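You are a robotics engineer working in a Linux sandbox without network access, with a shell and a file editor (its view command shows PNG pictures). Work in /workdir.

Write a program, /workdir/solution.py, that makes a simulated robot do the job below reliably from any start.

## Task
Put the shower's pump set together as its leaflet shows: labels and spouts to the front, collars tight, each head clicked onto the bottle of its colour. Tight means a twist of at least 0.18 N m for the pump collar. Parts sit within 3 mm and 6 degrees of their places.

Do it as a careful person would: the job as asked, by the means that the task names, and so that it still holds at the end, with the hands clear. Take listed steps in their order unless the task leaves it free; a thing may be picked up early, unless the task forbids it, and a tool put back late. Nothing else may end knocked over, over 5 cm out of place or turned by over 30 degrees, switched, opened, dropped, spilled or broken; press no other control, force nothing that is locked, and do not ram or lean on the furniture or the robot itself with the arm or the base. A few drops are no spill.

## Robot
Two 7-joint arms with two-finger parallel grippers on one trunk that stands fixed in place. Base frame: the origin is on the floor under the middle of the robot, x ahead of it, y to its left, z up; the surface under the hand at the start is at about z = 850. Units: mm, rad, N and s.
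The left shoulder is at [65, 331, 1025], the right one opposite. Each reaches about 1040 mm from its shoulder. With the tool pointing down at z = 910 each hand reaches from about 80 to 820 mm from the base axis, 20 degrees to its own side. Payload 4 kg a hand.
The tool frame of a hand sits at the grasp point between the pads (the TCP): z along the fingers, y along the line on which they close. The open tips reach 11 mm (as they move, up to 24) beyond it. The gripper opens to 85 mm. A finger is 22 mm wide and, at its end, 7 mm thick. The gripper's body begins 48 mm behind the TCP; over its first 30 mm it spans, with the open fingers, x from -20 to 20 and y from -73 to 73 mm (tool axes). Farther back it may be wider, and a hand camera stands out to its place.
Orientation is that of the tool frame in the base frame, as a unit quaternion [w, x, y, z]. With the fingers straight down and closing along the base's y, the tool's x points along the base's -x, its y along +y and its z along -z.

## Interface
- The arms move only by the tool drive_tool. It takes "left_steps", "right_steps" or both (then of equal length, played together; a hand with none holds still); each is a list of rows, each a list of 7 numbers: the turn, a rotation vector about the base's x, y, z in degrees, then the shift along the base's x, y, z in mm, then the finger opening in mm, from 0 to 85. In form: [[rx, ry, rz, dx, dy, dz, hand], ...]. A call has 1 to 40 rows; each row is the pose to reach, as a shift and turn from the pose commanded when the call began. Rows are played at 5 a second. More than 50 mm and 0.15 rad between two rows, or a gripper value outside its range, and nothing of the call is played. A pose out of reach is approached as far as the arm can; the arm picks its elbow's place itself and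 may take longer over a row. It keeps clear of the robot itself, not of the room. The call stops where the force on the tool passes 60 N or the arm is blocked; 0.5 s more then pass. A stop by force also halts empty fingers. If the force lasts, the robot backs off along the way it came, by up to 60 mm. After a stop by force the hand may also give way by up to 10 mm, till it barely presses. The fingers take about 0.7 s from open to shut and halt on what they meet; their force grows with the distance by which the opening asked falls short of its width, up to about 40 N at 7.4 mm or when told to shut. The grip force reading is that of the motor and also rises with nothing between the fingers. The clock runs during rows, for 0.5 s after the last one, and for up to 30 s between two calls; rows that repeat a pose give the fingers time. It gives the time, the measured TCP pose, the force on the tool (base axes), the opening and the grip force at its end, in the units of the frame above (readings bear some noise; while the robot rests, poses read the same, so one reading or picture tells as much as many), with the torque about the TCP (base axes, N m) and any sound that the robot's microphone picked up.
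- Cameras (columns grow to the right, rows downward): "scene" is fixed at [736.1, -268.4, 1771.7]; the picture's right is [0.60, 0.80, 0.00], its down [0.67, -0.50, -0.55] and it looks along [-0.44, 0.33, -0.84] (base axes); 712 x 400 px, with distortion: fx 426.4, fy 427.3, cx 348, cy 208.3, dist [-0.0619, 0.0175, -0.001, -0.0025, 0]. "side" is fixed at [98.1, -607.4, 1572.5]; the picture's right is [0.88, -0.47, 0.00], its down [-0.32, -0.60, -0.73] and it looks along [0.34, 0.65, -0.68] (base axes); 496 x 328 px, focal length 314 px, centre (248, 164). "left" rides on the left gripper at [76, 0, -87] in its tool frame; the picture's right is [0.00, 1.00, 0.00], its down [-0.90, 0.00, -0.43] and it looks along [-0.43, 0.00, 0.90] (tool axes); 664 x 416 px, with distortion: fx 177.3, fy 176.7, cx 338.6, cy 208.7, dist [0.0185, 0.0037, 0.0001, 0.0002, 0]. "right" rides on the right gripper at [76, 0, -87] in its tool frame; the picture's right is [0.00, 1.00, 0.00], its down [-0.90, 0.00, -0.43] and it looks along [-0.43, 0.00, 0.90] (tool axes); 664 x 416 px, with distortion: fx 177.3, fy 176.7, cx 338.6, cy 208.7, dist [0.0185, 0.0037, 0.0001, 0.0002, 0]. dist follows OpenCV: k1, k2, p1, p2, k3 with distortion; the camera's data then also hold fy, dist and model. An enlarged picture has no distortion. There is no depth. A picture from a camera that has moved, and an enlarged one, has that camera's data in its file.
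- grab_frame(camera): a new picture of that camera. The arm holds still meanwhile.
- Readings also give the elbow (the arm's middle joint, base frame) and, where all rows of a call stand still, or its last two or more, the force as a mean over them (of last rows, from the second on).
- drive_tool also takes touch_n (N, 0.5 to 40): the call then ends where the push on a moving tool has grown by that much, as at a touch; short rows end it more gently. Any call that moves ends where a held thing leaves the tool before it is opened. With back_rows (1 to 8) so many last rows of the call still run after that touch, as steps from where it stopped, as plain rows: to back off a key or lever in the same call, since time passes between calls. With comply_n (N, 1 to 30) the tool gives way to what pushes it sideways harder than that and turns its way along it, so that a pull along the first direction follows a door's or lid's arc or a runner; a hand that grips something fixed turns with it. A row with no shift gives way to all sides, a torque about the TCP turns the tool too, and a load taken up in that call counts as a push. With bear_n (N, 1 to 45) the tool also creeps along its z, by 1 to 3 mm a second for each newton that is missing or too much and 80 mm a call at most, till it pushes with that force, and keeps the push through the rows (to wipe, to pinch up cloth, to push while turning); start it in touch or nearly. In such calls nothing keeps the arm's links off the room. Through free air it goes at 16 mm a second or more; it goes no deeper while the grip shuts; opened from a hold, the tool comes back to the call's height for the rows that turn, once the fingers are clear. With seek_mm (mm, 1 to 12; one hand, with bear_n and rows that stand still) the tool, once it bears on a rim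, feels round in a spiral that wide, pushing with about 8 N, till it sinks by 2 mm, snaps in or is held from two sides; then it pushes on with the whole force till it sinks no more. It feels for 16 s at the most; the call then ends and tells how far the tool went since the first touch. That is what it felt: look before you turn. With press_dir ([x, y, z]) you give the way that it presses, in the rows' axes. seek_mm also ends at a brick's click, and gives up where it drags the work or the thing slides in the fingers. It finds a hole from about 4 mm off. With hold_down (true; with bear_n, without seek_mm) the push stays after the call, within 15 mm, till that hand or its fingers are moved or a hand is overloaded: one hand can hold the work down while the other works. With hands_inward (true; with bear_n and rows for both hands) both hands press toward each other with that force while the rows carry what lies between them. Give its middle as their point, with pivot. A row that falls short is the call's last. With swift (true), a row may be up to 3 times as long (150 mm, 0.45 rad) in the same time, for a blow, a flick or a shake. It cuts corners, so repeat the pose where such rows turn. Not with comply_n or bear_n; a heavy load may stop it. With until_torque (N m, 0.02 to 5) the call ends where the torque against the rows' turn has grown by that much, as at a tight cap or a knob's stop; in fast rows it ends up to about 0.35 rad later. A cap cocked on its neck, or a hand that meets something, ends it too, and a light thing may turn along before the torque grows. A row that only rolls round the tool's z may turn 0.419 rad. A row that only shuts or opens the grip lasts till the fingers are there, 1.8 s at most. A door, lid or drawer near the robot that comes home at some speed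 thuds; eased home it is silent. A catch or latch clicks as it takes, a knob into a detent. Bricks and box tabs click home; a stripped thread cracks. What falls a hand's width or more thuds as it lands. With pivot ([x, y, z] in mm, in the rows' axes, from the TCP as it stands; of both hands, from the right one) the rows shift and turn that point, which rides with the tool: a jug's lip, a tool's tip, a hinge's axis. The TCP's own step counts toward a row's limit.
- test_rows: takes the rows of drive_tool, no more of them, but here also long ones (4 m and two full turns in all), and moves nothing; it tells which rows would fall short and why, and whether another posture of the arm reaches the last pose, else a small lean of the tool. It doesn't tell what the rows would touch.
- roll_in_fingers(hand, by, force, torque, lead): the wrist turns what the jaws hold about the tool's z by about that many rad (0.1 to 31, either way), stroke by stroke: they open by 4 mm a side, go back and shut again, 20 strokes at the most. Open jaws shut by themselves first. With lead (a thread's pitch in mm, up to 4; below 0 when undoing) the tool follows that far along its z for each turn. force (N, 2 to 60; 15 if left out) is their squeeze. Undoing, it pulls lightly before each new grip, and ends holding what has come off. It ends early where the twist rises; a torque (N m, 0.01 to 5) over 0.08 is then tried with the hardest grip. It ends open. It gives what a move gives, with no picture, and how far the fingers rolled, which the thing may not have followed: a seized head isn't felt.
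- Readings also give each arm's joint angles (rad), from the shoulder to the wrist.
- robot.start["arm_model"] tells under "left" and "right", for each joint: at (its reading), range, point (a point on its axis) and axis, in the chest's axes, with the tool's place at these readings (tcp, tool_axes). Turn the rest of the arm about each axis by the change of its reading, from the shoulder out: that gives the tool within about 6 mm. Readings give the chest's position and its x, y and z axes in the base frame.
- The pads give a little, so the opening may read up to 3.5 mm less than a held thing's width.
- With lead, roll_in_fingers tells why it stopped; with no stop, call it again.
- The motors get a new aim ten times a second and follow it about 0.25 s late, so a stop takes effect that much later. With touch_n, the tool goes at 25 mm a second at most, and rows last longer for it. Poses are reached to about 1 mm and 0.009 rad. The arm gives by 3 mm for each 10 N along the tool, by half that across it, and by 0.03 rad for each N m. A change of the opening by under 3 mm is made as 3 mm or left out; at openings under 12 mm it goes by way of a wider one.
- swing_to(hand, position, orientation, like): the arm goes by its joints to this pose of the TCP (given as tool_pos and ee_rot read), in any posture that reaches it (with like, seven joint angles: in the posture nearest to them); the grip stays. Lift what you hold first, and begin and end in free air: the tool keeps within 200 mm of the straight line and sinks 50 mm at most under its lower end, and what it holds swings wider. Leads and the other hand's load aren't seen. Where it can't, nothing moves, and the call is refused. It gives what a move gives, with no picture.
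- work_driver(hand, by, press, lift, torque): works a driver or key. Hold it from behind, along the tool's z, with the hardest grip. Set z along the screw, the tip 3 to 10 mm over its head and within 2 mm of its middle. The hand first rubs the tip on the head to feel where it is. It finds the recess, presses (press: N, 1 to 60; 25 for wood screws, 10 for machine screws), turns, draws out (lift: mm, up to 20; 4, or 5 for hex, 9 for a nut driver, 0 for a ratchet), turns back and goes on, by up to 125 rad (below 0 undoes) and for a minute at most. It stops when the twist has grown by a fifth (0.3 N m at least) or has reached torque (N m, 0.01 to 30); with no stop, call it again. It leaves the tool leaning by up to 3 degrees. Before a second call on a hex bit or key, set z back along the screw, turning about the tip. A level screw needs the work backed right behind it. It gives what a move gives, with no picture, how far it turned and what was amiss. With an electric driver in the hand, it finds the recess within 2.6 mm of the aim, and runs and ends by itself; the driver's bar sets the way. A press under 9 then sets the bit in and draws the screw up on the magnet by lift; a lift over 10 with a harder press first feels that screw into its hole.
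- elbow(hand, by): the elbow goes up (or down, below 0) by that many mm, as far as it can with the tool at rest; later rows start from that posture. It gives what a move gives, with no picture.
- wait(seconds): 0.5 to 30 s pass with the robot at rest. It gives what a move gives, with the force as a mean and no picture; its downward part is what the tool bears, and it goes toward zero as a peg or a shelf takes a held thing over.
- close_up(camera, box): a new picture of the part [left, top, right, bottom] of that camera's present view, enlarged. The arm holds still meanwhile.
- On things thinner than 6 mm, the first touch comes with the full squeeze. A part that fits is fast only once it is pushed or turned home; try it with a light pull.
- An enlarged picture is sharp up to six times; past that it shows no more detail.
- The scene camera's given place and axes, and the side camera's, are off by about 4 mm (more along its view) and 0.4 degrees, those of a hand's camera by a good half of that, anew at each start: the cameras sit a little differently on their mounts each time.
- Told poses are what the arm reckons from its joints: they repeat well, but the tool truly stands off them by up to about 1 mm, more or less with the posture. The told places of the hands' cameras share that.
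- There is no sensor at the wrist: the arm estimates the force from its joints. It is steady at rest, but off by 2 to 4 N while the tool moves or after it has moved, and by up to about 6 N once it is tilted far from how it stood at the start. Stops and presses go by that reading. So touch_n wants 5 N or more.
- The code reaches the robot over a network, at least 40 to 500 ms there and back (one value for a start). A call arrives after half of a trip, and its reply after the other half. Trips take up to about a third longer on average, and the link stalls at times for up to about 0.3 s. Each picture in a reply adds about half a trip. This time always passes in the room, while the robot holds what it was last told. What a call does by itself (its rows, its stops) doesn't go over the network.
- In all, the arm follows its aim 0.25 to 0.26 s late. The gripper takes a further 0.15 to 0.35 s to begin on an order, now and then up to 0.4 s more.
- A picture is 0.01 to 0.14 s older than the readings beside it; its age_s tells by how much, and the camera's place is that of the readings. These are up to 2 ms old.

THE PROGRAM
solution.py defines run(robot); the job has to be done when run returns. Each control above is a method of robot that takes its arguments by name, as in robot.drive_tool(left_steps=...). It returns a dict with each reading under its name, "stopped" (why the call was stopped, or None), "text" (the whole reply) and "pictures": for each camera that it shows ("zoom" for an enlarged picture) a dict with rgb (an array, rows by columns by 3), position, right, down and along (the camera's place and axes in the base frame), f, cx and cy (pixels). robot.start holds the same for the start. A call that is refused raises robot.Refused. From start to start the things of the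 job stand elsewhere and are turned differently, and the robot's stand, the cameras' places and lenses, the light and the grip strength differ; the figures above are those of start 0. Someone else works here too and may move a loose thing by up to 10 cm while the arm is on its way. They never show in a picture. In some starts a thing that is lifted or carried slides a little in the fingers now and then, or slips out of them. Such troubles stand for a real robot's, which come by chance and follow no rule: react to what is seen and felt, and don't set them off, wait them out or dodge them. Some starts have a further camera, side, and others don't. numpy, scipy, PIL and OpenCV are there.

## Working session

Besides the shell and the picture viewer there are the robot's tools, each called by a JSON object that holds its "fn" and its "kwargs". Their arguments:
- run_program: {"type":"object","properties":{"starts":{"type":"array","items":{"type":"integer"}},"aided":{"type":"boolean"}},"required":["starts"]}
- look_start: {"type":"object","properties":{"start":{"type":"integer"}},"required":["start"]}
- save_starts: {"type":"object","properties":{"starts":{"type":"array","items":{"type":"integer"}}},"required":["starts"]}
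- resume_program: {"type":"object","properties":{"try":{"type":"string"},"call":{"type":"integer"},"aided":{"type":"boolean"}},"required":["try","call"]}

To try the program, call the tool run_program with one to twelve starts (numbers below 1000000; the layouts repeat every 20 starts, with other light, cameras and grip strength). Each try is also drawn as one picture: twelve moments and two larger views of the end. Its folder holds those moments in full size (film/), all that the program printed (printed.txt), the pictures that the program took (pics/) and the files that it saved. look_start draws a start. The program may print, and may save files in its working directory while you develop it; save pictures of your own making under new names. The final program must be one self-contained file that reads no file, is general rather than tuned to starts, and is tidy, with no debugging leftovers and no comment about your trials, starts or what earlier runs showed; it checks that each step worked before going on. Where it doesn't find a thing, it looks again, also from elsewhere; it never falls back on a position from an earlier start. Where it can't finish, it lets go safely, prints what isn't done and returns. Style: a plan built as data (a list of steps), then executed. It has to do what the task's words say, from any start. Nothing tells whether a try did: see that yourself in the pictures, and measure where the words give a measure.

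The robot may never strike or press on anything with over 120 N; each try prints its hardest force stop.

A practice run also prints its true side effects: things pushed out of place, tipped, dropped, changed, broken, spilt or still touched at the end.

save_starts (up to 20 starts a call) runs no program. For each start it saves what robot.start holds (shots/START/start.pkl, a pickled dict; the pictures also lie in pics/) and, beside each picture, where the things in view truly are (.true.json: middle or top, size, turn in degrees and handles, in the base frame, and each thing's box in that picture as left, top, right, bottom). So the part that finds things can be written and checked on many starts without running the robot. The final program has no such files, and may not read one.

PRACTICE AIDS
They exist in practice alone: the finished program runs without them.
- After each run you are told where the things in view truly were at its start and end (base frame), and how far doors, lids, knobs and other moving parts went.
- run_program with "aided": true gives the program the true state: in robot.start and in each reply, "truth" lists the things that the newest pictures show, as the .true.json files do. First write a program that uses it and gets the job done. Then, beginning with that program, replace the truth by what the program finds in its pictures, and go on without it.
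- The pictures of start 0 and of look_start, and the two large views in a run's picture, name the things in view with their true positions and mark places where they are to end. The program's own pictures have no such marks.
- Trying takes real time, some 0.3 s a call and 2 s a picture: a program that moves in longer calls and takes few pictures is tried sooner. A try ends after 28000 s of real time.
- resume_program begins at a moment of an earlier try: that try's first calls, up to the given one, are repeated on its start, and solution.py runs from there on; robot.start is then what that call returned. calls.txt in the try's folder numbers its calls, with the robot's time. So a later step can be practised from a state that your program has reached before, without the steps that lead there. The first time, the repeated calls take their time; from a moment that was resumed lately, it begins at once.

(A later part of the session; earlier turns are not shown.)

```bash
cd /workdir && cat src/35_things.py
```

```text
# ---------------------------------------------------------------------------
# The things on the bench, and what is known of them.
# ---------------------------------------------------------------------------

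SEARCH_RANGE = (200, 280)
LEDGES = (3, 16, 42, 116)


class Trouble(Exception):
    """Something did not work out; the step is looked at anew and tried again."""


@dataclass(eq=False)
class Thing:
    """A thing, the marks (tint, weight, points) that it is known by, and its pose while that is known."""

    name: str
    shape: Shape
    marks: list
    yaws: range = range(1)
    pose: np.ndarray = None
    home: np.ndarray = None
    last_seen: np.ndarray = None

    def lose(self, pose):
        self.pose, self.last_seen = None, carry(pose, self.shape.middle)

    @property
    def kind(self):
        return self.name.split()[-1]

    @property
    def tints(self):
        return {tint for tint, weight, _ in self.marks if weight > 0}

    @property
    def round(self):
        return len(self.yaws) == 1

    @property
    def middle(self):
        return carry(self.pose, self.shape.middle)

    @property
    def height(self):
        return 2 * self.shape.middle[2]


def hoops(*heights_and_radii, x=0.0, y=0.0):
    return np.vstack([ring(z, r, x, y, 8.0)[:, :3] for z, r in heights_and_radii])


def border(x, y, z, half_x, half_y):
    return rectangle(x, y, z, half_x, half_y, 16.0)[:, :3]


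def plain(tint, inside, outside, contrast=0.6):
    return [(tint, 1.0, inside), (tint, -contrast, outside)]


def new_caddy():
    plate = np.vstack([border(0, 0, 16, 113, 53), grid(span(-100, 100, 20), (-48, -18), [16])])
    floors = np.vstack([border(x, y, 16, 8, 8) for x, y in POCKETS.values()])
    rims = [border(x, y, 42, 30, 30) for x, y in POCKETS.values()]
    rims += [hoops((42, 8), x=x, y=y) for x, y in (FUNNEL_SOCKET, BRUSH_SOCKET)]
    weighted = [(0.6, plate), (0.4, floors), (-0.6, np.vstack(rims)), (-0.5, border(0, 0, 8, 132, 72))]
    return Thing("caddy", CADDY, [("black", *mark) for mark in weighted], range(0, 360, 5))


def new_tray(shape):
    inside = np.vstack([border(0, 0, 5, 117, 122), border(0, 0, 5, 70, 70)])
    return Thing("tray", shape, plain("grey", inside, border(0, 0, 0, 133, 138), 1.0), range(-21, 22, 3))


def new_leaflet():
    inside = grid([0], span(-200, 200, 20), (8, 16))
    outside = np.vstack([grid([0], span(-200, 200, 50), [-12]), grid([0], (-224, 224), (6, 12, 18, 24))])
    marks = plain("paper", carry(LEAFLET_LEAN, inside), carry(LEAFLET_LEAN, outside), 1.0)
    return Thing("leaflet", LEAFLET, marks, range(-21, 22, 3))


def new_bottle(colour):
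    marks = plain(colour, grid((-22, 22), (-22, 22), (8, 80, 96)), grid((-31, 0, 31), (-31, 0, 31), [96]))
    return Thing(f"{colour} bottle", BOTTLE, marks, range(0, 90, 6))


def new_barrel():
    marks = plain("white", hoops((110, 9.5), (108, 10), (80, 7)), hoops((110, 17)))
    return Thing("barrel", BARREL, marks + [("purple", -1.0, hoops((40, 2), (54, 2)))])


def new_spring():
    return Thing("spring", SPRING, plain("wire", hoops((3, 5), (12, 5), (21, 5)), hoops((3, 11), (21, 11))))


def new_piston():
    inside, outside = hoops((4, 4.5), (16, 2), (28, 2), (42, 2.5)), hoops((4, 10), (42, 8))
    return Thing("piston", PISTON, plain("red", inside, outside))


def new_collar():
    inside = hoops((2, 14), (14, 14), (18, 9), (20, 2))
    return Thing("collar", COLLAR, plain("black", inside, hoops((14, 21), (14, 25))))


def new_head(colour):
    tint = "amber" if colour == "orange" else colour
    body = plain(tint, hoops((16, 8), (16, 4)), hoops((16, 15), (16, 19)))
    spout = plain(tint, grid([0], span(-30, -14, 2), [12]), grid((-7, 7), span(-30, -18, 4), [12]))
    marks = [(tint, weight / 2, points) for _, weight, points in body + spout]
    return Thing(f"{colour} head", HEAD, marks, range(0, 360, 5))


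def new_funnel():
    return Thing("funnel", FUNNEL, plain("yellow", hoops((54, 19), (48, 17), (36, 9)), hoops((54, 26))))


def new_brush():
    bristles = plain("white", hoops((104, 8), (88, 8), (72, 8)), hoops((104, 15)))
    return Thing("brush", BRUSH, bristles + [("purple", 0.5, hoops((40, 3), (54, 3)))])


class Bench:
    """The table's height and all things that have been found on it."""

    def __init__(self):
        self.table = NOMINAL_TABLE
        self.caddy, self.leaflet = new_caddy(), new_leaflet()
        self.trays = {"left": new_tray(TALL_PARTS_TRAY), "right": new_tray(SMALL_PARTS_TRAY)}
        tall = [*map(new_bottle, POCKETS), new_brush(), new_funnel(), *(new_barrel() for _ in POCKETS)]
        small = [*map(new_head, POCKETS), *(new() for new in (new_collar, new_piston, new_spring) for _ in POCKETS)]
        self.kits = {"right": small, "left": tall}
        self.parts = tall + small
        self.misses = []

    def known(self, *but):
        things = [self.caddy, self.leaflet, *self.trays.values(), *self.parts]
        return [thing for thing in things if thing.pose is not None and thing not in but]

    def bodies(self, *but):
        return [(thing.shape, thing.pose) for thing in self.known(*but)]

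    def floor(self, point):
        """The height of the table, the tray or the caddy under the point."""
        for base, height in [(self.caddy, CADDY_FLOOR), *((tray, TRAY_FLOOR) for tray in self.trays.values())]:
            if base.pose is not None and all(abs(carry(inv(base.pose), point)[:2]) < base.shape.half[:2]):
                return self.table + height
        return self.table

    def top(self):
        """The height of the tallest part, or of one that may stand somewhere unseen."""
        tops = [carry(part.pose, part.shape.skin)[:, 2].max() for part in self.known() if part in self.parts]
        return max([self.table + 120, *tops])

    def find_fixture(self, thing, views, low, high):
        """Finds the caddy, a tray or the leaflet within a rectangle of the table."""
        rests = [shift(z=self.table) @ turn(z=yaw) for yaw in thing.yaws]
        fits = []
        for _, pose in tint_peaks(views, thing.marks, rests, low, high, 4.0, 8):
            fits.append(align(views, thing.shape, pose, 15, (3, 3, 0, 0, 0, 2), reaches=(8, 5, 3)))
            if fits[-1][1] > 0.6:
                break
        pose, share = max(fits, key=lambda found: found[1])
        print("fixture", thing.name, fmt(pose), round(share, 2), len(fits))  # DEV
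        if share < 0.3:
            raise Trouble(f"the {thing.name} was not found")
        thing.pose = pose

    def standing(self, thing, views, centre, count):
        """Pairs of a support and a pose at which the views show such a thing standing, the clearest first."""
        rests = [shift(z=self.table + 3) @ turn(z=yaw) for yaw in thing.yaws]
        spread, found = (1, 1, 0.1, 0.3, 0.3, 0 if thing.round else 5), []
        low, high = centre[:2] - SEARCH_RANGE, centre[:2] + SEARCH_RANGE
        for score, pose in tint_peaks(views, thing.marks, rests, low, high, 2.0, count):
            if score > 0.25:
                pose[2, 3] = self.floor(pose[:3, 3])
                pose, share = align(views, thing.shape, pose, 4, spread)
                found.append((score * share, share, pose))
        return [sighting[1:] for sighting in sorted(found, key=lambda sighting: -sighting[0])]

    def evidence(self, thing, view, centre):
        """For each pixel, whether it speaks for the thing (1), against it (-1) or shows something else (0)."""
        tinted = np.max([view.tint(tint) for tint in thing.tints], 0)
        size = int(4 * np.median(thing.shape.half) * view.scale(centre))
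        weights = (2 * tinted - 1) * (cv2.morphologyEx(tinted, cv2.MORPH_OPEN, np.ones((size, size))) < 0.5)
        parts = [(part.shape, part.pose) for part in self.known(thing) if part in self.parts]
        for shape, pose in parts:
            covered = view.silhouette(shape, pose) > 0
            weights[covered] = weights[covered].clip(0) * (tinted[covered].sum() < 0.15 * covered.sum())
        return weights * (1 - view.silhouette(view.hand, view.tool))

    def fallen(self, thing, views, centre):
        """Pairs of a support and a pose at which the views show such a thing, whichever way up and on whatever."""
        shape, others, peaks = thing.shape, self.bodies(thing), []
        evidence = [self.evidence(thing, view, centre) for view in views]
        low, high = centre[:2] - SEARCH_RANGE, centre[:2] + SEARCH_RANGE
        for lean in (0, 90, 180) if thing.round else (0, 90, 180, 270):
            rest = shift(z=-carry(turn(y=lean), shape.skin)[:, 2].min()) @ turn(y=lean)
            yaws = range(0, 360, 360 if thing.round and lean != 90 else 12)
            rests = [shift(z=self.table + ledge) @ turn(z=yaw) @ rest for ledge in LEDGES for yaw in yaws]
            marks = plain("own", *shape.footprint(rest), 0.4)
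            marks = [(tint, weight, carry(inv(rest), points)) for tint, weight, points in marks]
            peaks += tint_peaks(views, marks, rests, low, high, 3.0, 3, {"own": evidence})
        for _, rough in sorted(peaks, key=lambda peak: -peak[0])[:6]:
            filled = fill_silhouettes(views, evidence, shape, rough)
            for start in (rough, filled, upended(shape, filled)):
                pose, share = align(views, shape, start, 3, (2, 2, 2, 4, 4, 4), others, (8, 6, 4, 3))
                skin = carry(pose, shape.skin)
                height = skin[:, 2].min() - self.floor(skin[skin[:, 2].argmin()])
                if share > 0.5: print("fallen?", thing.name, round(_, 2), fmt(pose), round(share, 2), round(height, 1), round(self.clearance(skin, thing), 1))  # DEV
                if abs(height) < 3:
                    yield share, shift(z=-height) @ pose
                elif height > 0 and abs(self.clearance(skin, thing)) < 5:
                    yield share, pose

    def is_free(self, thing, pose):
        middle = carry(pose, [thing.shape.middle])
        return all(other.shape.gap(other.pose, middle, 5)[0] > 3 for other in self.known(thing) if other in self.parts)

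    def find_parts(self, things, views, centre):
        """Looks for things that are alike and stand upright."""
        missing = list(things)
        for share, pose in self.standing(things[0], views, centre, len(things) + 3):
            if missing and share > 0.5 and self.is_free(missing[0], pose):
                missing[0].pose = missing[0].home = pose
                missing.pop(0)

    def find_stray(self, thing, views, centre):
        """Looks for a thing that may lie any way; a place where it was missed before counts for less."""
        most = 0.5
        for share, pose in [*self.standing(thing, views, centre, 6), *self.fallen(thing, views, centre)]:
            share -= 0.12 * sum(norm(carry(pose, thing.shape.middle) - place) < 5 for place in self.misses)
            if share > most and self.is_free(thing, pose):
                thing.pose, most = pose, share + 0.02
        if thing.pose is None:
            return
        if thing.kind == "spring" and lean_of(thing.pose) > 135:
            thing.pose = upended(thing.shape, thing.pose)
        if thing.round:
            thing.pose = thing.pose @ turn(z=heading(thing.pose[2]))

    def find_label(self, bottle, views):
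        """Turns the bottle's pose so that its front is the side that shows the label, if one does."""
        label, scores = grid(span(-18, 18, 4), [-26.2], span(35, 67, 4)), np.zeros(4)
        poses = [bottle.pose @ turn(z=90 * side) for side in range(4)]
        for view in views:
            white = view.tint("white")
            for side, pose in enumerate(poses):
                points = carry(pose, label)
                shown = view.frames(view.project(points)) & (unit(points - view.eye) @ pose[:3, 1] > 0.12)
                for shape, place in [(view.hand, view.tool), *self.bodies(bottle)]:
                    shown[shown] = ~shape.hides(place, points[shown], view.eye, 1.5)
                share = sample(white, view.project(points[shown])).sum() / max(shown.sum(), 0.6 * len(label))
                scores[side] = max(scores[side], share)
        bottle.pose = poses[scores.argmax()]
        print("label", bottle.name, scores)  # DEV
        return scores.max() > max(0.5, np.sort(scores)[-2] + 0.3)

    def clearance(self, points, *but, limit=15.0):
        """How near the points come to the table or to any known thing."""
        low, high = points.min(0) - limit, points.max(0) + limit
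        near = [t for t in self.known(*but) if norm(t.middle - np.clip(t.middle, low, high)) < t.shape.reach]
        return min(limit, points[:, 2].min() - self.table, *(t.shape.gap(t.pose, points, limit).min() for t in near))
```

```bash
cd /workdir && cat src/40_arm.py src/50_survey.py
```

```text
# ---------------------------------------------------------------------------
# The arms.
# ---------------------------------------------------------------------------

FINGERS_DOWN = turn(x=180)


def tool_pose(position, azimuth, tilt=(0, 0, 0)):
    """Fingers down with the camera toward the azimuth, then tilted by a turn vector."""
    return shift(*position) @ turn(*tilt) @ turn(z=azimuth) @ FINGERS_DOWN


def azimuth_and_tilt(pose):
    tilt = turn_onto(-UP, pose[:3, 2])
    return heading((tilt.T @ pose)[:3, 0]), turn_vector(tilt)


class Arm:
    """One arm with its camera. It keeps the commanded pose, to which all rows refer."""

    def __init__(self, robot, side, readings):
        self.robot, self.side, self.readings = robot, side, readings
        self.sign = 1 if side == "left" else -1
        model = readings["arm_model"][side]
        joints = np.array([*model["point"][1::2], model["tcp"]])
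        self.shoulder = joints[0] + readings["chest position"]
        self.links = norm(np.diff(joints, axis=0), axis=1)
        self.aim = self.pose
        self.grip = min(85.0, self.opening)
        self.heard = ""
        self.camera = Camera(inv(self.pose) @ picture_pose(readings["pictures"][side]))

    def read(self, name):
        return np.array(self.readings[f"{self.side}_{name}"], float)

    @property
    def pose(self):
        pose = shift(*self.read("tool_pos"))
        pose[:3, :3] = Rotation.from_quat(np.roll(self.read("ee_rot"), -1)).as_matrix()
        return pose

    @property
    def opening(self):
        return float(self.read("opening"))

    def call(self, control, **arguments):
        try:
            reply = getattr(self.robot, control)(**arguments)
        except self.robot.Refused as refusal:
            raise Trouble(f"{control} was refused: {refusal}") from refusal
        self.readings.update(reply)
        self.heard += str(reply.get("heard") or "")
        return reply

    def wrist(self, pose):
        """From the shoulder to the wrist at that pose."""
        return carry(pose, -self.links[2] * UP) - self.shoulder

    def forearm(self, pose):
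        """The forearm's direction in the tool frame at that pose, with the elbow up."""
        (upper, fore, _), wrist = self.links, self.wrist(pose)
        way, along = unit(wrist), min(upper, (upper**2 - fore**2 + wrist @ wrist) / (2 * norm(wrist)))
        elbow = way * along + unit(UP - way * way[2]) * np.sqrt(upper**2 - along**2)
        return unit(wrist - elbow) @ pose[:3, :3]

    def wrist_turn(self, pose):
        """About how far the last joint is from the middle of its range at that pose."""
        return heading(self.forearm(pose))

    def reaches(self, pose):
        """Whether the arm gets to the pose with its joints well within range."""
        if not 265 < norm(self.wrist(pose)) < sum(self.links[:2]) - 15:
            return False
        return angle_between(self.forearm(pose), UP) < 112 and abs(self.wrist_turn(pose)) < 135

    def eased(self, pose, foot=(0, 0, 0)):
        """The pose, leaned about a point of the tool frame as far as it takes to be in reach."""
        axis = unit(np.cross(pose[:3, 3] - self.shoulder, UP))
        leaned = (nudged(pose, (0, 0, 0, *(lean * axis)), foot) for lean in around(45, 3))
        return next(filter(self.reaches, leaned), pose)

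    def play(self, poses, **options):
        rows = [[*turn_vector(pose @ inv(self.aim)), *(pose - self.aim)[:3, 3], self.grip] for pose in poses]
        reply = self.call("drive_tool", **{f"{self.side}_steps": np.array(rows).tolist()}, **options)
        self.aim = self.pose if reply["stopped"] or "bear_n" in options else poses[-1]
        return reply

    def way_to(self, goal, step):
        """Poses along a straight line, turning the way round that the last joint allows."""
        (start, tilt), (end, end_tilt) = azimuth_and_tilt(self.aim), azimuth_and_tilt(goal)

        def way(by):
            first, last = np.r_[self.aim[:3, 3], start, tilt], np.r_[goal[:3, 3], start + by, end_tilt]
            count = int(max(norm((last - first)[:3]) / step, (abs(by) + norm(end_tilt - tilt)) / 8)) + 1
            return [tool_pose(p[:3], p[3], p[4:]) for p in np.linspace(first, last, count + 1)[1:]]

        now, by = -self.sign * np.degrees(self.read("joint angles")[6]), wrap(end - start)
        then = np.unwrap([now, *map(self.wrist_turn, way(by))], period=360)[-1]
        return way(by + wrap(then) - then)

    def move(self, goal, step=35.0, grip=None):
        """Goes to the goal through free air."""
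        if grip is not None:
            self.grip = float(grip)
        for _ in range(2):
            poses = self.way_to(goal, step) + [goal]
            for chunk in np.array_split(poses, (len(poses) + 20) // 21):
                if stopped := self.play(chunk)["stopped"]:
                    raise Trouble(f"the {self.side} arm was stopped: {stopped}")
            error = np.r_[(self.pose - goal)[:3, 3], turn_vector(self.pose @ inv(goal))]
            if norm(error[:3]) < 2.5 and norm(error[3:]) < 2:
                self.aim = nudged(goal, 0.3 * error)
                return
            self.aim = self.pose
        raise Trouble(f"the {self.side} arm fell short of its goal")

    def feel(self, goal, force, step=1.5):
        """Goes slowly toward the goal until it meets that force; gives how far it stays short."""
        way = (goal - self.aim)[:3, 3]
        self.play(self.way_to(goal, max(step, norm(way) / 37)) + [goal], touch_n=force)
        return (goal - self.pose)[:3, 3] @ unit(way)

    def approach(self, goal):
        """Goes on to a goal near things; a first touch may be a false one, a second is not."""
        if all(self.feel(goal, 8, step) > 2 for step in (5, 2)):
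            raise Trouble(f"the {self.side} hand met something on its way")

    def step(self, way, step=10.0):
        self.move(shift(*way) @ self.aim, step)

    def home_in(self, goal, point):
        """Comes down onto the goal in small steps until a point of the tool frame is in line.

        Gives the shift by which the aim has to lie off the goal for that.
        """
        if norm((goal - self.aim)[:2, 3]) > 2 or norm(turn_vector(goal @ inv(self.aim))) > 2:
            self.move(shift(z=3) @ goal, 5)
        bias = np.zeros(3)
        for count, height in enumerate((1.5, 0, 1.5, 0, 1.5, 0)):
            self.play([shift(*(bias + UP * height)) @ goal])
            error = (carry(self.pose, point) - carry(goal, point)) * (1, 1, 0)
            if count and norm(error) < 0.3 + 0.03 * count:
                break
            bias -= 0.5 * error
        print("homed", count, error, bias)  # DEV
        return shift(*bias)

    def over(self, pose, height, foot):
        return self.eased(shift(z=max(0.0, height - carry(pose, foot)[2])) @ pose, foot)

    def climb(self, height, foot=(0, 0, 0)):
        """Goes up until the foot, a point of the tool frame, is at that height or above it."""
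        if carry(self.aim, foot)[2] < height - 5:
            self.move(self.over(self.aim, height, foot), 25.0)

    def travel(self, goal, height, grip=None, foot=(0, 0, 0)):
        """Goes up to the height, across, and down to the goal."""
        wound = abs(self.read("joint angles")[0] - self.easy_joints(self.aim)[0]) > 0.9
        height += 60 * wound
        over = self.over(goal, height, foot)
        self.climb(height, foot)
        if wound:
            self.swing(over)
        self.move(over, grip=grip)
        if not np.allclose(over, goal):
            self.move(goal, 25.0)

    def easy_joints(self, pose):
        """Roughly the joint angles for that pose with the elbow straight up."""
        joints = self.read("joint angles") * (0, 0, 0, 1, 0, 1, 0)
        joints[[0, 6]] = -self.sign * np.radians([heading(self.wrist(pose)), self.wrist_turn(pose)])
        return joints

    def swing(self, goal):
        """Goes there by the joints, which unwinds a shoulder that has turned against the upper arm."""
        with contextlib.suppress(Trouble):
            self.call(
                "swing_to",
                hand=self.side,
                position=goal[:3, 3].tolist(),
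                orientation=np.roll(Rotation.from_matrix(goal[:3, :3]).as_quat(), 1).tolist(),
                like=self.easy_joints(goal).tolist(),
            )
            self.aim = self.pose

    def set_grip(self, opening):
        self.grip = float(opening)
        self.play([self.aim] * 3)

    def look(self, point, width):
        """A close-up of the point that is at least that wide there, as far as the lens allows."""
        lens = self.robot.start["pictures"][self.side]
        size = np.array(lens["rgb"].shape[1::-1], float)
        seen = carry(inv(self.pose @ self.camera.mount), point)
        depth = max(seen[2], 20.0)
        half = size / 2 / np.clip(size[0] * depth / (lens["f"] * width), 1.3, 6.0)
        middle = np.clip(seen[:2] / depth * lens["f"] + (lens["cx"], lens["cy"]), half, size - half)
        box = [int(round(edge)) for edge in (*(middle - half), *(middle + half))]
        picture = self.call("close_up", camera=self.side, box=box)["pictures"]["zoom"]
        tool = picture_pose(picture) @ inv(self.camera.told)
        tool[:3, 3] = self.read("tool_pos")
        return View(picture, self.camera, tool, self.opening)


# ---------------------------------------------------------------------------
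# Looking over the bench.
# ---------------------------------------------------------------------------

HIGH = NOMINAL_TABLE + 300
MOST_LEAN = 40.0


def retry(what, attempts):
    """Makes one attempt after the other until one works."""
    for attempt in attempts:
        try:
            return attempt()
        except Trouble as trouble:
            print(f"{what}: {trouble}")
    raise Trouble(f"gave up {what}")


class Scout:
    """Moves the hand cameras about to find things."""

    def __init__(self, arms, bench):
        self.arms, self.bench = arms, bench

    def other(self, arm):
        return self.arms["right" if arm.side == "left" else "left"]

    def stand_by(self, arm):
        """Takes the arm to its own side, from where its camera watches the caddy."""
        x, y = self.bench.caddy.pose[:2, 3]
        post = tool_pose((x - 50, y + arm.sign * 320, self.bench.table + 230), 0, (-arm.sign * 40, 0, 0))
        if norm(arm.aim - post) > 20:
            arm.travel(arm.eased(post), self.bench.table + 230)

    def take_turn(self, arm):
        self.stand_by(self.other(arm))

    def overview(self, x):
        for arm in self.arms.values():
            arm.climb(HIGH)
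        for arm in sorted(self.arms.values(), key=lambda arm: arm.sign * arm.aim[1, 3]):
            arm.move(tool_pose((x, arm.sign * 220, HIGH + 50), 0), grip=85)
        views = []
        for arm in self.arms.values():
            views += [arm.look((x + 20, arm.sign * y, NOMINAL_TABLE), 760) for y in (60, 380)]
            balance(arm.camera, views[-2:], grid(span(x - 140, x + 100, 10), span(-550, 550, 10), [NOMINAL_TABLE]))
        return views

    def calibrate(self, arm):
        """Looks at the caddy and the fingers from three sides; gives the table's height."""
        caddy = self.bench.caddy
        natural = heading(caddy.middle - arm.shoulder)
        views, finger_views = [], []
        for azimuth, height in ((-110, 210), (110, 210), (0, 280)):
            goal = tool_pose((*caddy.middle[:2], NOMINAL_TABLE + height), natural + azimuth)
            arm.travel(arm.eased(goal), NOMINAL_TABLE + 210, grip=40)
            views.append(arm.look(caddy.middle, 420))
            finger_views.append(arm.look(carry(arm.pose, (0, 0, 16)), 88))
        pose, share, finger_share = calibrate(arm.camera, finger_views, views, CADDY, caddy.pose)
        print("calibrated", arm.side, pose[:3, 3], share, finger_share, arm.camera.mount[:3, 3])  # DEV
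        if min(share, finger_share) < 0.7:
            raise Trouble(f"the {arm.side} camera could not be measured against the caddy")
        caddy.pose = pose
        return pose[2, 3]

    def find_fixtures(self, x):
        bench, views = self.bench, self.overview(x)
        bench.find_fixture(bench.caddy, views, (220, -350), (700, 350))
        heights, views_ahead = [], []
        for arm in self.arms.values():
            self.take_turn(arm)
            heights.append(self.calibrate(arm))
            ahead = bench.caddy.middle + (250, 0, 0)
            self.view_from(arm, bench.caddy.middle + (90, arm.sign * 100, 400), ahead)
            views_ahead.append(arm.look(ahead, 1500))
        bench.table = bench.caddy.pose[2, 3] = np.mean(heights)
        for arm, height in zip(self.arms.values(), heights):
            arm.camera.mount = shift(z=height - bench.table) @ arm.camera.mount
        x, y = bench.caddy.pose[:2, 3]
        bench.find_fixture(bench.trays["left"], views, (220, y + 100), (700, y + 600))
        bench.find_fixture(bench.trays["right"], views, (220, y - 600), (700, y - 100))
        back = max(tray.pose[0, 3] for tray in bench.trays.values()) + 135
        bench.find_fixture(bench.leaflet, views_ahead, (back, y - 400), (back + 250, y + 400))
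        dbg("leaflet", [(view, LEAFLET, bench.leaflet.pose) for view in views_ahead])  # DEV

    def view_from(self, arm, eye, point):
        """Takes the camera to the eye's place, or as near as it gets, and has it face the point."""
        home = np.array([arm.shoulder[0] + 400, arm.shoulder[1], eye[2]])
        for place in np.linspace(eye, home, 20):
            lean = np.clip(np.degrees(np.arctan2(point[0] - place[0], place[2] - point[2])) + 4, -12, 25)
            pose = tool_pose((0, 0, 0), 0, (0, -lean, 0))
            pose = shift(*(place - (pose @ arm.camera.mount)[:3, 3])) @ pose
            if arm.reaches(pose):
                break
        arm.travel(pose, self.bench.table + 220, grip=85)

    def scan(self, arm, centre, tall):
        """Pictures of the table round the centre, from three places."""
        self.take_turn(arm)
        height, width = (380, 480) if tall else (310, 340)
        centre, views = np.array([*centre[:2], self.bench.table]), []
        for x, y in ((0.3, -0.33), (-0.08, 0), (0.3, 0.33))[:: arm.sign]:
            self.view_from(arm, centre + (x * width, y * width, height), centre)
            views += [arm.look(centre + (dx, 0.6 * y * width, 20), width) for dx in (-80, 90)]
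        return views

    def survey(self):
        """Finds the caddy, the trays and the leaflet, and then the parts on and round the trays."""
        bench = self.bench
        retry("looking over the bench", [functools.partial(self.find_fixtures, x) for x in (400, 470, 340, 420)])
        for side, parts in bench.kits.items():
            centre = bench.trays[side].middle
            views = self.scan(self.arms[side], centre, side == "left")
            for name in dict.fromkeys(part.name for part in parts):
                bench.find_parts([part for part in parts if part.name == name], views, centre)
            for part in parts:
                self.find_front(self.arms[side], part, views)

    def nearest_arm(self, point):
        return self.arms["left" if point[1] > self.bench.caddy.pose[1, 3] else "right"]

    def search(self, part):
        """Looks for a part where it was last seen, then all over the bench."""
        bench = self.bench
        tall = part in bench.kits["left"]
        own, far = (bench.trays[side].middle for side in ("left", "right")[:: 1 if tall else -1])
        places = [own + (-70, 0, 0), bench.caddy.middle, own + (0, np.sign(own[1] - far[1]) * 150, 0), far]
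        for centre in places if part.last_seen is None else [part.last_seen, *places]:
            arm = self.nearest_arm(centre)
            views = self.scan(arm, centre, tall)
            checkpoint(arm.robot, self, part, centre, name="se")  # DEV
            bench.find_stray(part, views, centre)
            self.find_front(arm, part, views)
            if part.pose is not None:
                print("FOUND", part.name, fmt(part.pose))  # DEV
                return
        raise Trouble(f"the {part.name} was not found")

    def find_front(self, arm, part, views):
        """Finds a standing bottle's label, looking at its sides if need be; without one it is not found."""
        if part.kind != "bottle" or part.pose is None or lean_of(part.pose) > MOST_LEAN:
            return
        if self.bench.find_label(part, views):
            return
        centre = part.pose[:3, 3]
        sides = [(part.pose @ turn(z=angle))[:3, 0] for angle in range(0, 360, 90)]
        for outward in sorted(sides, key=lambda side: side[0]):
            self.view_from(arm, centre + 150 * outward + 330 * UP, centre)
            if self.bench.find_label(part, [arm.look(part.middle, 200)]):
                return
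        part.lose(part.pose)

    def follow_caddy(self, riders):
        """Finds the caddy anew if it has been moved, and with it the parts that sit in it."""
        bench, caddy = self.bench, self.bench.caddy
        before, centre = caddy.pose, caddy.middle
        views = self.scan(self.nearest_arm(centre), centre, True)
        caddy.pose, share = align(views, CADDY, before, 6, (2, 2, 0, 0, 0, 2), bench.bodies(caddy))
        print("caddy again", fmt(caddy.pose), share)  # DEV
        if share < 0.55:
            bench.find_fixture(caddy, views, centre[:2] - 130, centre[:2] + 130)
        for part in riders:
            part.pose = caddy.pose @ inv(before) @ part.pose
```

```bash
cd /workdir && cat src/55_hands.py
```

```text
# ---------------------------------------------------------------------------
# Taking parts, passing them from hand to hand, and letting them go.
# ---------------------------------------------------------------------------

FINGER_ROOM = 10.0
HEADROOM = 25.0
LIFT = 45.0


@dataclass(frozen=True)
class Grip:
    """A part's width and height where it is held, and how far the tips pass that place.

    The hand may spin about the part's axis, and pitch from its top (0) round to its foot (180).
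    """

    width: float
    height: float
    depth: float
    squeeze: float
    spins: tuple = tuple(range(0, 360, 15))
    pitches: tuple = (0, 15, -15, 30, -30)

    @property
    def open(self):
        return self.width + FINGER_ROOM

    def tool(self, spin, pitch, short=0.0):
        """The tool's pose in the part's frame."""
        pinch = shift(z=self.height) @ turn(z=spin) @ FINGERS_DOWN @ turn(y=pitch)
        return pinch @ shift(z=self.depth - short - tip_of(self.width))


TOP_GRIPS = {
    "bottle": Grip(24.4, 108, 7, 4),
    "barrel": Grip(24.2, 109.1, 9, 4),
    "spring": Grip(11.8, 17, 7, 3),
    "piston": Grip(8.2, 36, 9, 4),
    "collar": Grip(31.8, 9, 6, 5),
    "head": Grip(22, 10, 7, 6, (-120, -105, -90, -75, -60, 60, 75, 90, 105, 120)),
    "funnel": Grip(42, 51, 7, 3),
    "brush": Grip(20.2, 95, 10, 4),
}
ANY_PITCH = tuple(range(45, 316, 15))
LOW_GRIPS = {
    "bottle": [Grip(51.7, height, 8, 5, (0, 90, 180, 270), ANY_PITCH) for height in (45, 65, 25)],
    "barrel": [Grip(18, height, 6, 4, pitches=ANY_PITCH) for height in (80, 70)],
    "spring": [Grip(11.8, -3.5, 4.5, 3, pitches=(90, 270))],
    "piston": [Grip(12.1, height, 4.5, 4, pitches=ANY_PITCH) for height in (5, 11, -1)],
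    "collar": [Grip(31.8, 6, 5, 5, pitches=ANY_PITCH)],
    "head": [Grip(22, 3, 3, 5, pitches=(165, 180, 195)), Grip(22, -5, 8, 5, pitches=(90, 270))],
    "funnel": [Grip(8.4, 12, 5, 4, pitches=ANY_PITCH)],
    "brush": [Grip(11.8, height, 5, 4, pitches=ANY_PITCH) for height in (45, 28)],
}


@dataclass
class Load:
    """A part in a hand, with its pose in the tool frame."""

    arm: Arm
    part: Thing
    grip: Grip
    hold: np.ndarray

    @property
    def pose(self):
        return self.arm.pose @ self.hold

    @property
    def by_top(self):
        return self.grip == TOP_GRIPS[self.part.kind]

    def is_held(self):
        return abs(self.arm.opening - self.grip.width) < 2.0

    def bring(self, pose, height):
        """Carries the part to that pose, on a way that keeps its foot at the height."""
        foot = self.hold[:3, 3]
        self.arm.travel(self.arm.eased(pose @ inv(self.hold), foot), height, foot=foot)


class Hands:
    """Chooses grasps, and keeps track of the one part that is held."""

    def __init__(self, scout):
        self.scout, self.bench = scout, scout.bench
        self.load = None

    def cost(self, arm, part, grip, tool):
        """How ill a pose suits the hand: out of reach, short of room, leaning or facing back."""
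        if not (arm.reaches(tool) and arm.reaches(shift(z=LIFT) @ tool)):
            return np.inf
        opened, shut = (carry(tool, gripper_shape(opening).skin) for opening in (grip.open, grip.width))
        points = np.vstack([opened, shut[shut[:, 2] < tool[2, 3]], *(opened[k::5] + UP * 15 * k for k in range(1, 5))])
        room = self.bench.clearance(points, part, limit=6)
        azimuth, tilt = azimuth_and_tilt(tool)
        return 6 - room + 20 * np.clip(0.8 - room, 0, 1.5) + norm(tilt) / 20 + abs(azimuth) / 100

    def placing(self, arm, part, grasp, goal):
        """The cost of the best turn of a part about its axis at the goal, and that turn."""
        ahead = -azimuth_and_tilt(goal @ grasp)[0]
        spins = ahead + np.arange(0, 360, 20) if part.round else [0]
        return min((self.cost(arm, part, TOP_GRIPS[part.kind], goal @ turn(z=spin) @ grasp), spin) for spin in spins)

    def top_grasp(self, arm, part, goal, taking):
        """The cost and the grasp from the top that suits best, both for taking and at the goal."""
        grip, least, best = TOP_GRIPS[part.kind], np.inf, None
        for short, pitch in itertools.product(np.arange(0, grip.depth, 2), grip.pitches):
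            placing = None
            for spin in grip.spins if 2.5 * short + 3 < least else ():
                grasp = grip.tool(spin, pitch, short)
                cost = 2.5 * short + taking(grasp)
                if cost < least and (placing is None or not part.round):
                    placing, _ = self.placing(arm, part, grasp, goal)
                if cost < least and cost + placing < least:
                    least, best = cost + placing, grasp
        return least, best

    def grasps(self, arm, part, goal):
        """Ways to take the part as it lies, each as a cost, a grip and the tool's pose in the part's frame."""
        if lean_of(part.pose) < MOST_LEAN:
            grip = TOP_GRIPS[part.kind]
            cost, grasp = self.top_grasp(arm, part, goal, lambda grasp: self.cost(arm, part, grip, part.pose @ grasp))
            yield cost, grip, grasp
            return
        for rank, grip in enumerate(LOW_GRIPS[part.kind]):
            for spin, pitch, short in itertools.product(grip.spins, grip.pitches, (0, grip.depth - 1.5)):
                grasp = grip.tool(spin, pitch, short)
                if lean_of(part.pose @ grasp) < 180 - MOST_LEAN:
                    continue
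                if part.shape.gap(inv(grasp), gripper_shape(grip.width + 2).skin, 2).min() > 0.3:
                    yield rank + 2 * short + self.cost(arm, part, grip, part.pose @ grasp), grip, grasp

    def shut_on(self, arm, part, grip, pose):
        arm.set_grip(grip.width - grip.squeeze)
        load = Load(arm, part, grip, inv(arm.pose) @ pose)
        load.hold[1, 3] -= carry(load.hold, UP * grip.height)[1]
        if not load.is_held():
            arm.set_grip(max(grip.open, min(85.0, arm.opening + FINGER_ROOM)))
            raise Trouble(f"the fingers did not get hold of the {part.name}")
        return load

    def take(self, part, goal):
        """Looks at the part once more from close by, and lifts it."""
        scout, bench = self.scout, self.bench
        near = scout.nearest_arm(part.middle)
        for arm in (near, scout.other(near)):
            cost, grip, grasp = min(self.grasps(arm, part, goal), key=lambda way: way[0], default=[np.inf] * 3)
            if cost < np.inf:
                break
        try:
            if cost == np.inf:
                raise Trouble(f"the {part.name} is out of reach")
            print("grasp", arm.side, round(cost, 1), grip.height, fmt(grasp @ FINGERS_DOWN))  # DEV
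            way = part.pose[:3, 2] if grip == TOP_GRIPS[part.kind] else -(part.pose @ grasp)[:3, 2]
            scout.take_turn(arm)
            arm.travel(shift(*(40 * way)) @ part.pose @ grasp, bench.top() + 2 * HEADROOM, grip.open)
            view = arm.look(part.middle, 2 * part.shape.reach + 50)
            lean = 1.0 if part.kind in ("barrel", "brush") else 0.2
            pose, share = align([view], part.shape, part.pose, 3, (1, 1, 0.1, lean, lean, 2), bench.bodies(part))
            print("PICK", part.name, fmt(pose), "moved", (pose - part.pose)[:3, 3], round(share, 2))  # DEV
            dbg(f"pick {part.name}", [(view, part.shape, pose)])  # DEV
            if share < 0.45:
                raise Trouble(f"the {part.name} is no longer where it was")
            arm.approach(pose @ grasp)
            self.load = self.shut_on(arm, part, grip, pose)
        except Trouble:
            bench.misses.append(part.middle)
            raise
        finally:
            part.lose(part.pose)
        if part.home is None:
            part.home = shift(*part.last_seen[:2], bench.floor(part.last_seen))
        arm.step(LIFT * way)

    def meeting(self, taker, grasp):
        """The part's pose in the air at which both hands reach it most easily."""
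        load, options = self.load, []
        for x, lean, spin in itertools.product((430, 370), range(0, 91, 15), range(0, 360, 15)):
            pose = shift(x, 0, self.bench.table + 330) @ turn(x=-taker.sign * lean) @ turn(z=spin)
            pose = pose @ shift(z=-load.grip.height)
            tools = {load.arm: pose @ inv(load.hold), taker: pose @ grasp}
            if all(arm.reaches(tool) and arm.reaches(tool @ shift(z=-100)) for arm, tool in tools.items()):
                strain = [angle_between(tool[:3, 2], np.array([0, -arm.sign, -1])) for arm, tool in tools.items()]
                strain += [arm.wrist_turn(tool) / 5 for arm, tool in tools.items()]
                options.append((norm(strain), pose))
        return min(options, key=lambda option: option[0], default=(np.inf, None))

    def pass_over(self, goal):
        """Lets the other hand take a part by its top, which was out of reach as it lay."""
        load = self.load
        part, giver, taker = load.part, load.arm, self.scout.other(load.arm)
        grip, holding = TOP_GRIPS[part.kind], gripper_shape(load.grip.width)
        fingers = np.vstack([gripper_shape(opening).skin for opening in (grip.open, grip.width)])

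        def taking(grasp):
            room = holding.gap(inv(load.hold), carry(grasp, fingers), 6).min()
            return np.inf if room < 1.5 else 3 * (6 - room) + self.meeting(taker, grasp)[0] / 20

        cost, grasp = self.top_grasp(taker, part, goal, taking)
        if cost == np.inf:
            raise Trouble(f"the {part.name} cannot be passed to the other hand")
        _, pose = self.meeting(taker, grasp)
        print("pass", round(cost, 1), fmt(grasp @ FINGERS_DOWN), fmt(pose), now())  # DEV
        for arm in (giver, taker):
            arm.climb(pose[2, 3])
        taker.move(pose @ grasp @ shift(z=-100), grip=grip.open)
        giver.move(pose @ inv(load.hold) @ shift(z=-100))
        giver.move(pose @ inv(load.hold), 20)
        try:
            dbg("pass", [(arm.look(carry(load.pose, part.shape.middle), 160), part.shape, load.pose) for arm in (giver, taker)])  # DEV
            taker.approach(load.pose @ grasp)
            self.load = self.shut_on(taker, part, grip, load.pose)
            giver.set_grip(load.grip.open)
        finally:
            empty = self.scout.other(self.load.arm)
            empty.step(-100 * empty.aim[:3, 2])
        taker.step(-60 * taker.aim[:3, 2], 20)
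        self.scout.stand_by(giver)

    def let_go(self):
        load, self.load = self.load, None
        load.part.lose(load.pose)
        load.arm.set_grip(load.grip.open)
        load.arm.step(LIFT * UP, 8)

    def put_back(self):
        """Sets a part that is in the hand down where it first stood; one that is held low is laid there."""
        if not self.load:
            return
        load, pose = self.load, self.load.part.home
        self.scout.take_turn(load.arm)
        if load.by_top:
            turns = [pose @ turn(z=spin) for spin in range(0, 360, 30 if load.part.round else 90)]
            pose = min(turns, key=lambda pose: self.cost(load.arm, load.part, load.grip, pose @ inv(load.hold)))
        else:
            lying = tool_pose(pose[:3, 3], 0) @ load.hold
            pose = shift(z=pose[2, 3] - carry(lying, load.part.shape.skin)[:, 2].min()) @ lying
        load.bring(shift(z=LIFT) @ pose, self.bench.top() + HEADROOM)
        load.arm.feel(pose @ inv(load.hold), 6)
        self.let_go()

    def withdraw(self):
        """Notes whether the load is gone, and lifts both hands clear."""
        load = self.load
        if load:
            load.arm.set_grip(load.arm.grip)
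            if load.is_held():
                load.arm.climb(self.bench.top() + HEADROOM, load.hold[:3, 3])
            else:
                load.part.lose(load.pose)
                self.load = None
        for arm in self.scout.arms.values():
            arm.climb(self.bench.top() + 2 * HEADROOM)
```

```bash
cd /workdir && cat src/60_fitter.py src/70_plan.py
```

```text
# ---------------------------------------------------------------------------
# Fitting the parts, and checking the work.
# ---------------------------------------------------------------------------

THREAD_LEAD = 3.0
TIGHTENING_TORQUE = 0.3


class BaseMissing(Trouble):
    """What a part goes into does not show where it was."""


class Fitter:
    """Carries out the steps of the plan, and checks each of them."""

    def __init__(self, scout):
        self.scout, self.bench, self.hands = scout, scout.bench, Hands(scout)
        self.chosen, self.seated = {}, []

    def part_of(self, joint):
        if joint not in self.chosen:
            free = [part for part in self.bench.parts if part.name == joint.part and part not in self.chosen.values()]
            self.chosen[joint] = min(free, key=lambda part: part.pose is None)
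        return self.chosen[joint]

    def base_of(self, joint):
        return self.chosen[joint.base] if joint.base else self.bench.caddy

    def goal(self, joint, height=0.0):
        """The part's pose at a height over its seat: upright, facing front, in line with the mouth."""
        base = self.base_of(joint)
        x, y, _ = carry(base.pose, (*joint.seat[:2], base.height))
        return shift(x, y, self.bench.table + joint.level + height) @ turn(z=heading(self.bench.caddy.pose[:, 0]))

    def working_arm(self, point):
        return min(self.scout.arms.values(), key=lambda arm: norm(arm.aim[:3, 3] - point))

    def both_views(self, point, width):
        arm = self.working_arm(point)
        return [arm.look(point, width), self.scout.other(arm).look(point, width)]

    def measure(self, joint):
        """Fits the held part and its base to the pictures of both hands."""
        load, base, bench = self.hands.load, self.base_of(joint), self.bench
        part, pinch = load.part, UP * load.grip.height
        top, low = carry(load.pose, UP * part.height), self.goal(joint)[:3, 3]
        low[2] = base.pose[2, 3] + base.height - 10
        own, watch = self.both_views((top + low) / 2, top[2] - low[2] + 2 * part.shape.half[1] + 40)
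        tool, hand = own.tool, [(own.hand, own.tool)]

        def outlines(thing, pose, others):
            return [Outline(own, thing.shape, pose, others), Outline(watch, thing.shape, pose, others + hand)]

        held, place = tool @ load.hold, base.pose
        checkpoint(load.arm.robot, self, joint, name="me")  # DEV
        of_part = outlines(part, held, bench.bodies())
        of_base = outlines(base, place, [*bench.bodies(base), (part.shape, held)])
        swings = [tool @ nudged(load.hold, (0, 0, 0, 0, pitch, 0), pinch) for pitch in around(15, 1)]
        slid = best_trial(of_part, swings, grid(around(7, 0.7), [0], around(7, 0.7)) @ tool[:3, :3].T, 0.6)
        print("slide?", round(support(of_part, held), 2), round(support(of_part, slid), 2))  # DEV
        if support(of_part, slid) > support(of_part, held) + 0.15:
            held = slid
        place = best_trial(of_base, [place], grid(around(4, 0.5), around(4, 0.5), [0]), 0.6)

        def poses(change):
            return tool @ nudged(inv(tool) @ held, change[:6], pinch), nudged(place, change[6:12], UP * base.height)

        def seen_at(change):
            eyes = inv(own.pose), inv(watch.pose) @ shift(*change[12:])
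            return [eye @ pose for pose in poses(change) for eye in eyes]

        in_hand = np.array([2, 0.5, 2, 0.5, 3, 0 if part.round else 2]) * (0.15 if part.kind == "spring" else 1)
        change = fit(of_part + of_base, seen_at, (*in_hand, 1.5, 1.5, 0.5, 0.3, 0.3, 0 if base.round else 1, 1, 1, 1))
        shares = [support([each], each.view.pose @ seen) for each, seen in zip(of_part + of_base, seen_at(change))]
        held, place = poses(change)
        d = inv(tool) @ held  # DEV
        print("MEAS", part.name, "hold", carry(d, pinch) - carry(load.hold, pinch), turn_vector(d @ inv(load.hold)), "base", (place - base.pose)[:3, 3], "off", change[12:], np.array(shares))  # DEV
        dbg2(f"meas {part.name}", zip(of_part + of_base, seen_at(change)))  # DEV
        if not load.is_held() or max(shares[:2]) < 0.4:
            raise Trouble(f"the {part.name} does not show in the hand")
        load.hold = inv(tool) @ held
        if max(shares[2:]) < 0.5:
            raise BaseMissing(f"the {base.name} does not show where it was")
        base.pose = shift(z=(base.pose - place)[2, 3]) @ place

    def inspect(self, part, pose):
        """Finds the part near that pose in the pictures of both hands; gives how it lies off the pose."""
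        views = self.both_views(carry(pose, UP * (part.height - 15)), max(100, 5 * part.shape.half[0]))
        others = [*self.bench.bodies(part), (views[0].hand, views[0].tool)]
        outlines = outlines_of(views, part.shape, pose, others)
        found = best_trial(outlines, [pose], grid(span(-2, 2, 0.5), span(-2, 2, 0.5), span(-10, 10, 0.5)), 0.6)
        found, share = align(views, part.shape, found, 1, (1, 1, 1, 1, 1, 0 if part.round else 6), others)
        off = inv(pose) @ found
        print("INSP", part.name, fmt(off), "top", carry(off, UP * part.height)[:2], round(share, 2))  # DEV
        dbg(f"insp {part.name}", [(view, part.shape, found, others) for view in views])  # DEV
        if share < 0.45:
            raise Trouble(f"the {part.name} does not show in its place")
        part.pose = found
        return off

    def inspect_bore(self, joint):
        """Looks down the barrel for the last coil of its spring."""
        pose, mouth = self.goal(joint), self.goal(joint, joint.mouth)[:3, 3]
        arm = self.working_arm(mouth)
        eye = (arm.aim @ arm.camera.mount)[:3, 3]
        arm.move(arm.eased(shift(*(0.7 * (mouth - eye)[:2])) @ arm.aim))
        view = arm.look(mouth, 60)
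        outline = Outline(view, LAST_COIL, pose, [(BARREL_MOUTH, shift(*mouth))])
        found = best_trial([outline], [pose], grid(around(0.9, 0.3), around(0.9, 0.3), [0]), 0.4)
        print("BORE", outline.count, (found - pose)[:2, 3], round(support([outline], found), 2))  # DEV
        dbg2("bore", [(outline, inv(view.pose) @ found)])  # DEV
        if support([outline], found) < 0.0:
            raise Trouble("the spring does not show in its barrel")
        self.part_of(joint).pose = pose

    def check(self, joint):
        """Makes sure that the part rests in its place, upright and facing front."""
        part = self.part_of(joint)
        if part.kind == "spring":
            self.inspect_bore(joint)
        else:
            off = self.inspect(part, self.goal(joint, joint.rest))
            if abs(off[2, 3]) > 2.5 or lean_of(off) > 5 or (not part.round and abs(heading(off[:, 0])) > 3.5):
                raise Trouble(f"the {part.name} does not sit right")
            part.pose = shift(z=-off[2, 3]) @ part.pose
        self.seated.append(part)

    def lower(self, joint):
        """Brings the held part over its seat and lowers it; where it lands on a rim, measures anew."""
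        load = self.hands.load
        arm, part = load.arm, load.part
        _, spin = self.hands.placing(arm, part, inv(load.hold), self.goal(joint, joint.release))

        def pose(height):
            return self.goal(joint, height) @ turn(z=spin)

        high = self.bench.top() + HEADROOM
        over = high - pose(0)[2, 3]
        load.bring(pose(over), high)
        self.measure(joint)
        if norm((pose(over) - load.pose)[:3, 3]) > 3:
            load.bring(pose(over), high)
        for _ in range(3):
            arm.approach(pose(joint.mouth + 5) @ inv(load.hold))
            self.measure(joint)
            bias = arm.home_in(pose(joint.mouth + 2) @ inv(load.hold), load.hold[:3, 3])
            for _ in range(2):
                short = arm.feel(bias @ pose(joint.release) @ inv(load.hold), 6)
                print("DOWN", part.name, (load.pose - self.goal(joint, joint.release))[:3, 3])  # DEV
                if short < 1.5:
                    break
            if not load.is_held():
                raise Trouble(f"the {part.name} slipped out of the fingers")
            if short < 0.5 * (joint.mouth - joint.release):
                return
        raise Trouble(f"the {part.name} did not go in")

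    def fetch(self, joint):
        """Gets the part into a hand that holds it by its top.

        A bottle that lay is first stood up again, so that its label can be looked for.
        """
        part, hands, goal = self.part_of(joint), self.hands, self.goal(joint, joint.release)
        if not hands.load:
            if part.pose is None:
                self.scout.search(part)
            hands.take(part, goal)
        if not hands.load.by_top:
            hands.pass_over(goal)
            if part.kind == "bottle":
                hands.put_back()
                raise Trouble(f"the {part.name} had to be stood up")

    def insert(self, joint):
        part = self.part_of(joint)
        lost = not self.hands.load and part.pose is None and part.last_seen is not None
        if lost and norm(part.last_seen[:2] - self.goal(joint)[:2, 3]) < 25:
            with contextlib.suppress(Trouble):
                return self.check(joint)
        self.fetch(joint)
        for arm in self.scout.arms.values():
            arm.heard = ""
        try:
            self.lower(joint)
        except BaseMissing:
            self.hands.put_back()
            self.scout.follow_caddy(self.seated)
            raise
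        self.hands.let_go()
        return self.check(joint)

    def stand_over(self, part, height, opening):
        """Brings a hand upright over the part, with its tips at that height of it."""
        place = carry(part.pose, UP * part.height) + UP * (height - part.height + tip_of(opening))
        arm = self.working_arm(place)
        if not arm.reaches(tool_pose(place + 20 * UP, 0)):
            arm = self.scout.other(arm)
        self.scout.take_turn(arm)
        arm.travel(tool_pose(place, 0), self.bench.top() + 2 * HEADROOM, opening)
        return arm

    def tighten(self, joint):
        """Screws the collar down until it turns no further under a twist well over the one asked for."""
        collar = self.part_of(joint)
        arm, tight = self.stand_over(collar, 0.5, 48), False
        for by in (18.0, 1.5, 1.5):
            reply = arm.call("roll_in_fingers", hand=arm.side, by=by, lead=THREAD_LEAD, torque=TIGHTENING_TORQUE)
            tight = "torque asked" in str(reply["stopped"]) and reply["fingers rolled"] < 0.2
            if tight or not reply["stopped"]:
                break
        arm.aim, arm.grip = arm.pose, min(85.0, arm.opening)
        arm.climb(arm.aim[2, 3] + LIFT)
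        off = self.inspect(collar, self.goal(joint))
        if not tight or off[2, 3] > 1.5:
            raise Trouble("the collar is not tight yet")

    def has_snapped(self):
        return any("snap" in arm.heard for arm in self.scout.arms.values())

    def click(self, joint):
        """Presses the head with the shut finger tips until it is heard to snap on."""
        head = self.part_of(joint)
        arm = self.stand_over(head, head.height + 4, 0)
        arm.feel(shift(z=-45) @ arm.aim, 40)
        if not self.has_snapped():
            arm.play([arm.aim] * 20, bear_n=45)
        arm.step(20 * UP, 5)
        arm.climb(self.bench.top() + 2 * HEADROOM)
        arm.set_grip(42)
        off = self.inspect(head, self.goal(joint))
        if not self.has_snapped() or abs(off[2, 3]) > 2.5:
            raise Trouble(f"the {head.name} has not clicked on")


# ---------------------------------------------------------------------------
# The plan.
# ---------------------------------------------------------------------------


@dataclass(frozen=True, eq=False)
class Joint:
    """Where a part sits on the part of another joint, or in the caddy.

    The seat is where its foot ends. The others are heights over the seat: where it first
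    meets its base, where it is let go, and where it then rests until it is made fast.
    """

    part: str
    base: "Joint"
    seat: tuple
    mouth: float
    release: float
    rest: float = 0.0

    @property
    def level(self):
        return self.seat[2] + (self.base.level if self.base else 0.0)

    def __str__(self):
        base = self.base
        while base and base.base:
            base = base.base
        return f"the {self.part} of the {base.part}" if base else f"the {self.part}"


@dataclass(frozen=True)
class Step:
    action: str
    joint: Joint

    def __str__(self):
        return f"{self.action} {self.joint}"


def make_plan():
    """The leaflet's steps, in its order."""
    bottles = [Joint(f"{colour} bottle", None, (*pocket, 18), 24, 0.5) for colour, pocket in POCKETS.items()]
    barrels = [Joint("barrel", bottle, (0, 0, 6), 46, 9.5) for bottle in bottles]
    springs = [Joint("spring", barrel, (0, 0, 72), 38, 29) for barrel in barrels]
    pistons = [Joint("piston", barrel, (0, 0, 94), 16, 0.5) for barrel in barrels]
    collars = [Joint("collar", barrel, (0, 0, 96), 42, 8.3, 8) for barrel in barrels]
    heads = [Joint(f"{colour} head", collar, (0, 0, 33), 9, 1.2, 1.2) for colour, collar in zip(POCKETS, collars)]
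    brush = Joint("brush", None, (*BRUSH_SOCKET, 16), 28, 1.5)
    funnel = Joint("funnel", None, (*FUNNEL_SOCKET, 16), 24, 1.5)
    return [
        *(Step("insert", joint) for joint in bottles + barrels + springs + pistons),
        *(Step(action, joint) for joint in collars for action in ("insert", "tighten")),
        *(Step(action, joint) for joint in heads for action in ("insert", "click")),
        *(Step("insert", joint) for joint in (brush, funnel)),
    ]


def carry_out(fitter, step):
    print("STEP", step, now())  # DEV
    try:
        getattr(fitter, step.action)(step.joint)
    except Trouble:
        fitter.hands.withdraw()
        raise


def run(robot):
    readings = dict(robot.start)
    scout = Scout({side: Arm(robot, side, readings) for side in ("left", "right")}, Bench())
    fitter, plan = Fitter(scout), make_plan()
    try:
        scout, fitter, plan = restore(robot, scout, fitter, plan) or (scout.survey(), (scout, fitter, plan))[1]  # DEV: scout.survey()
        while plan:
            checkpoint(robot, scout, fitter, plan)  # DEV
            devretry(fitter, plan, f"to {plan[0]}", [functools.partial(carry_out, fitter, plan[0])] * 4)  # DEV: retry(f"to {plan[0]}", [functools.partial(carry_out, fitter, plan[0])] * 6)
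            plan.pop(0)
    except Trouble as trouble:
        print(f"{trouble}. Not done: {'; '.join(map(str, plan))}.")
    try:
        fitter.hands.put_back()
        for arm in scout.arms.values():
            scout.stand_by(arm)
    except Trouble as trouble:
        print(f"The hands could not be taken clear: {trouble}")
```

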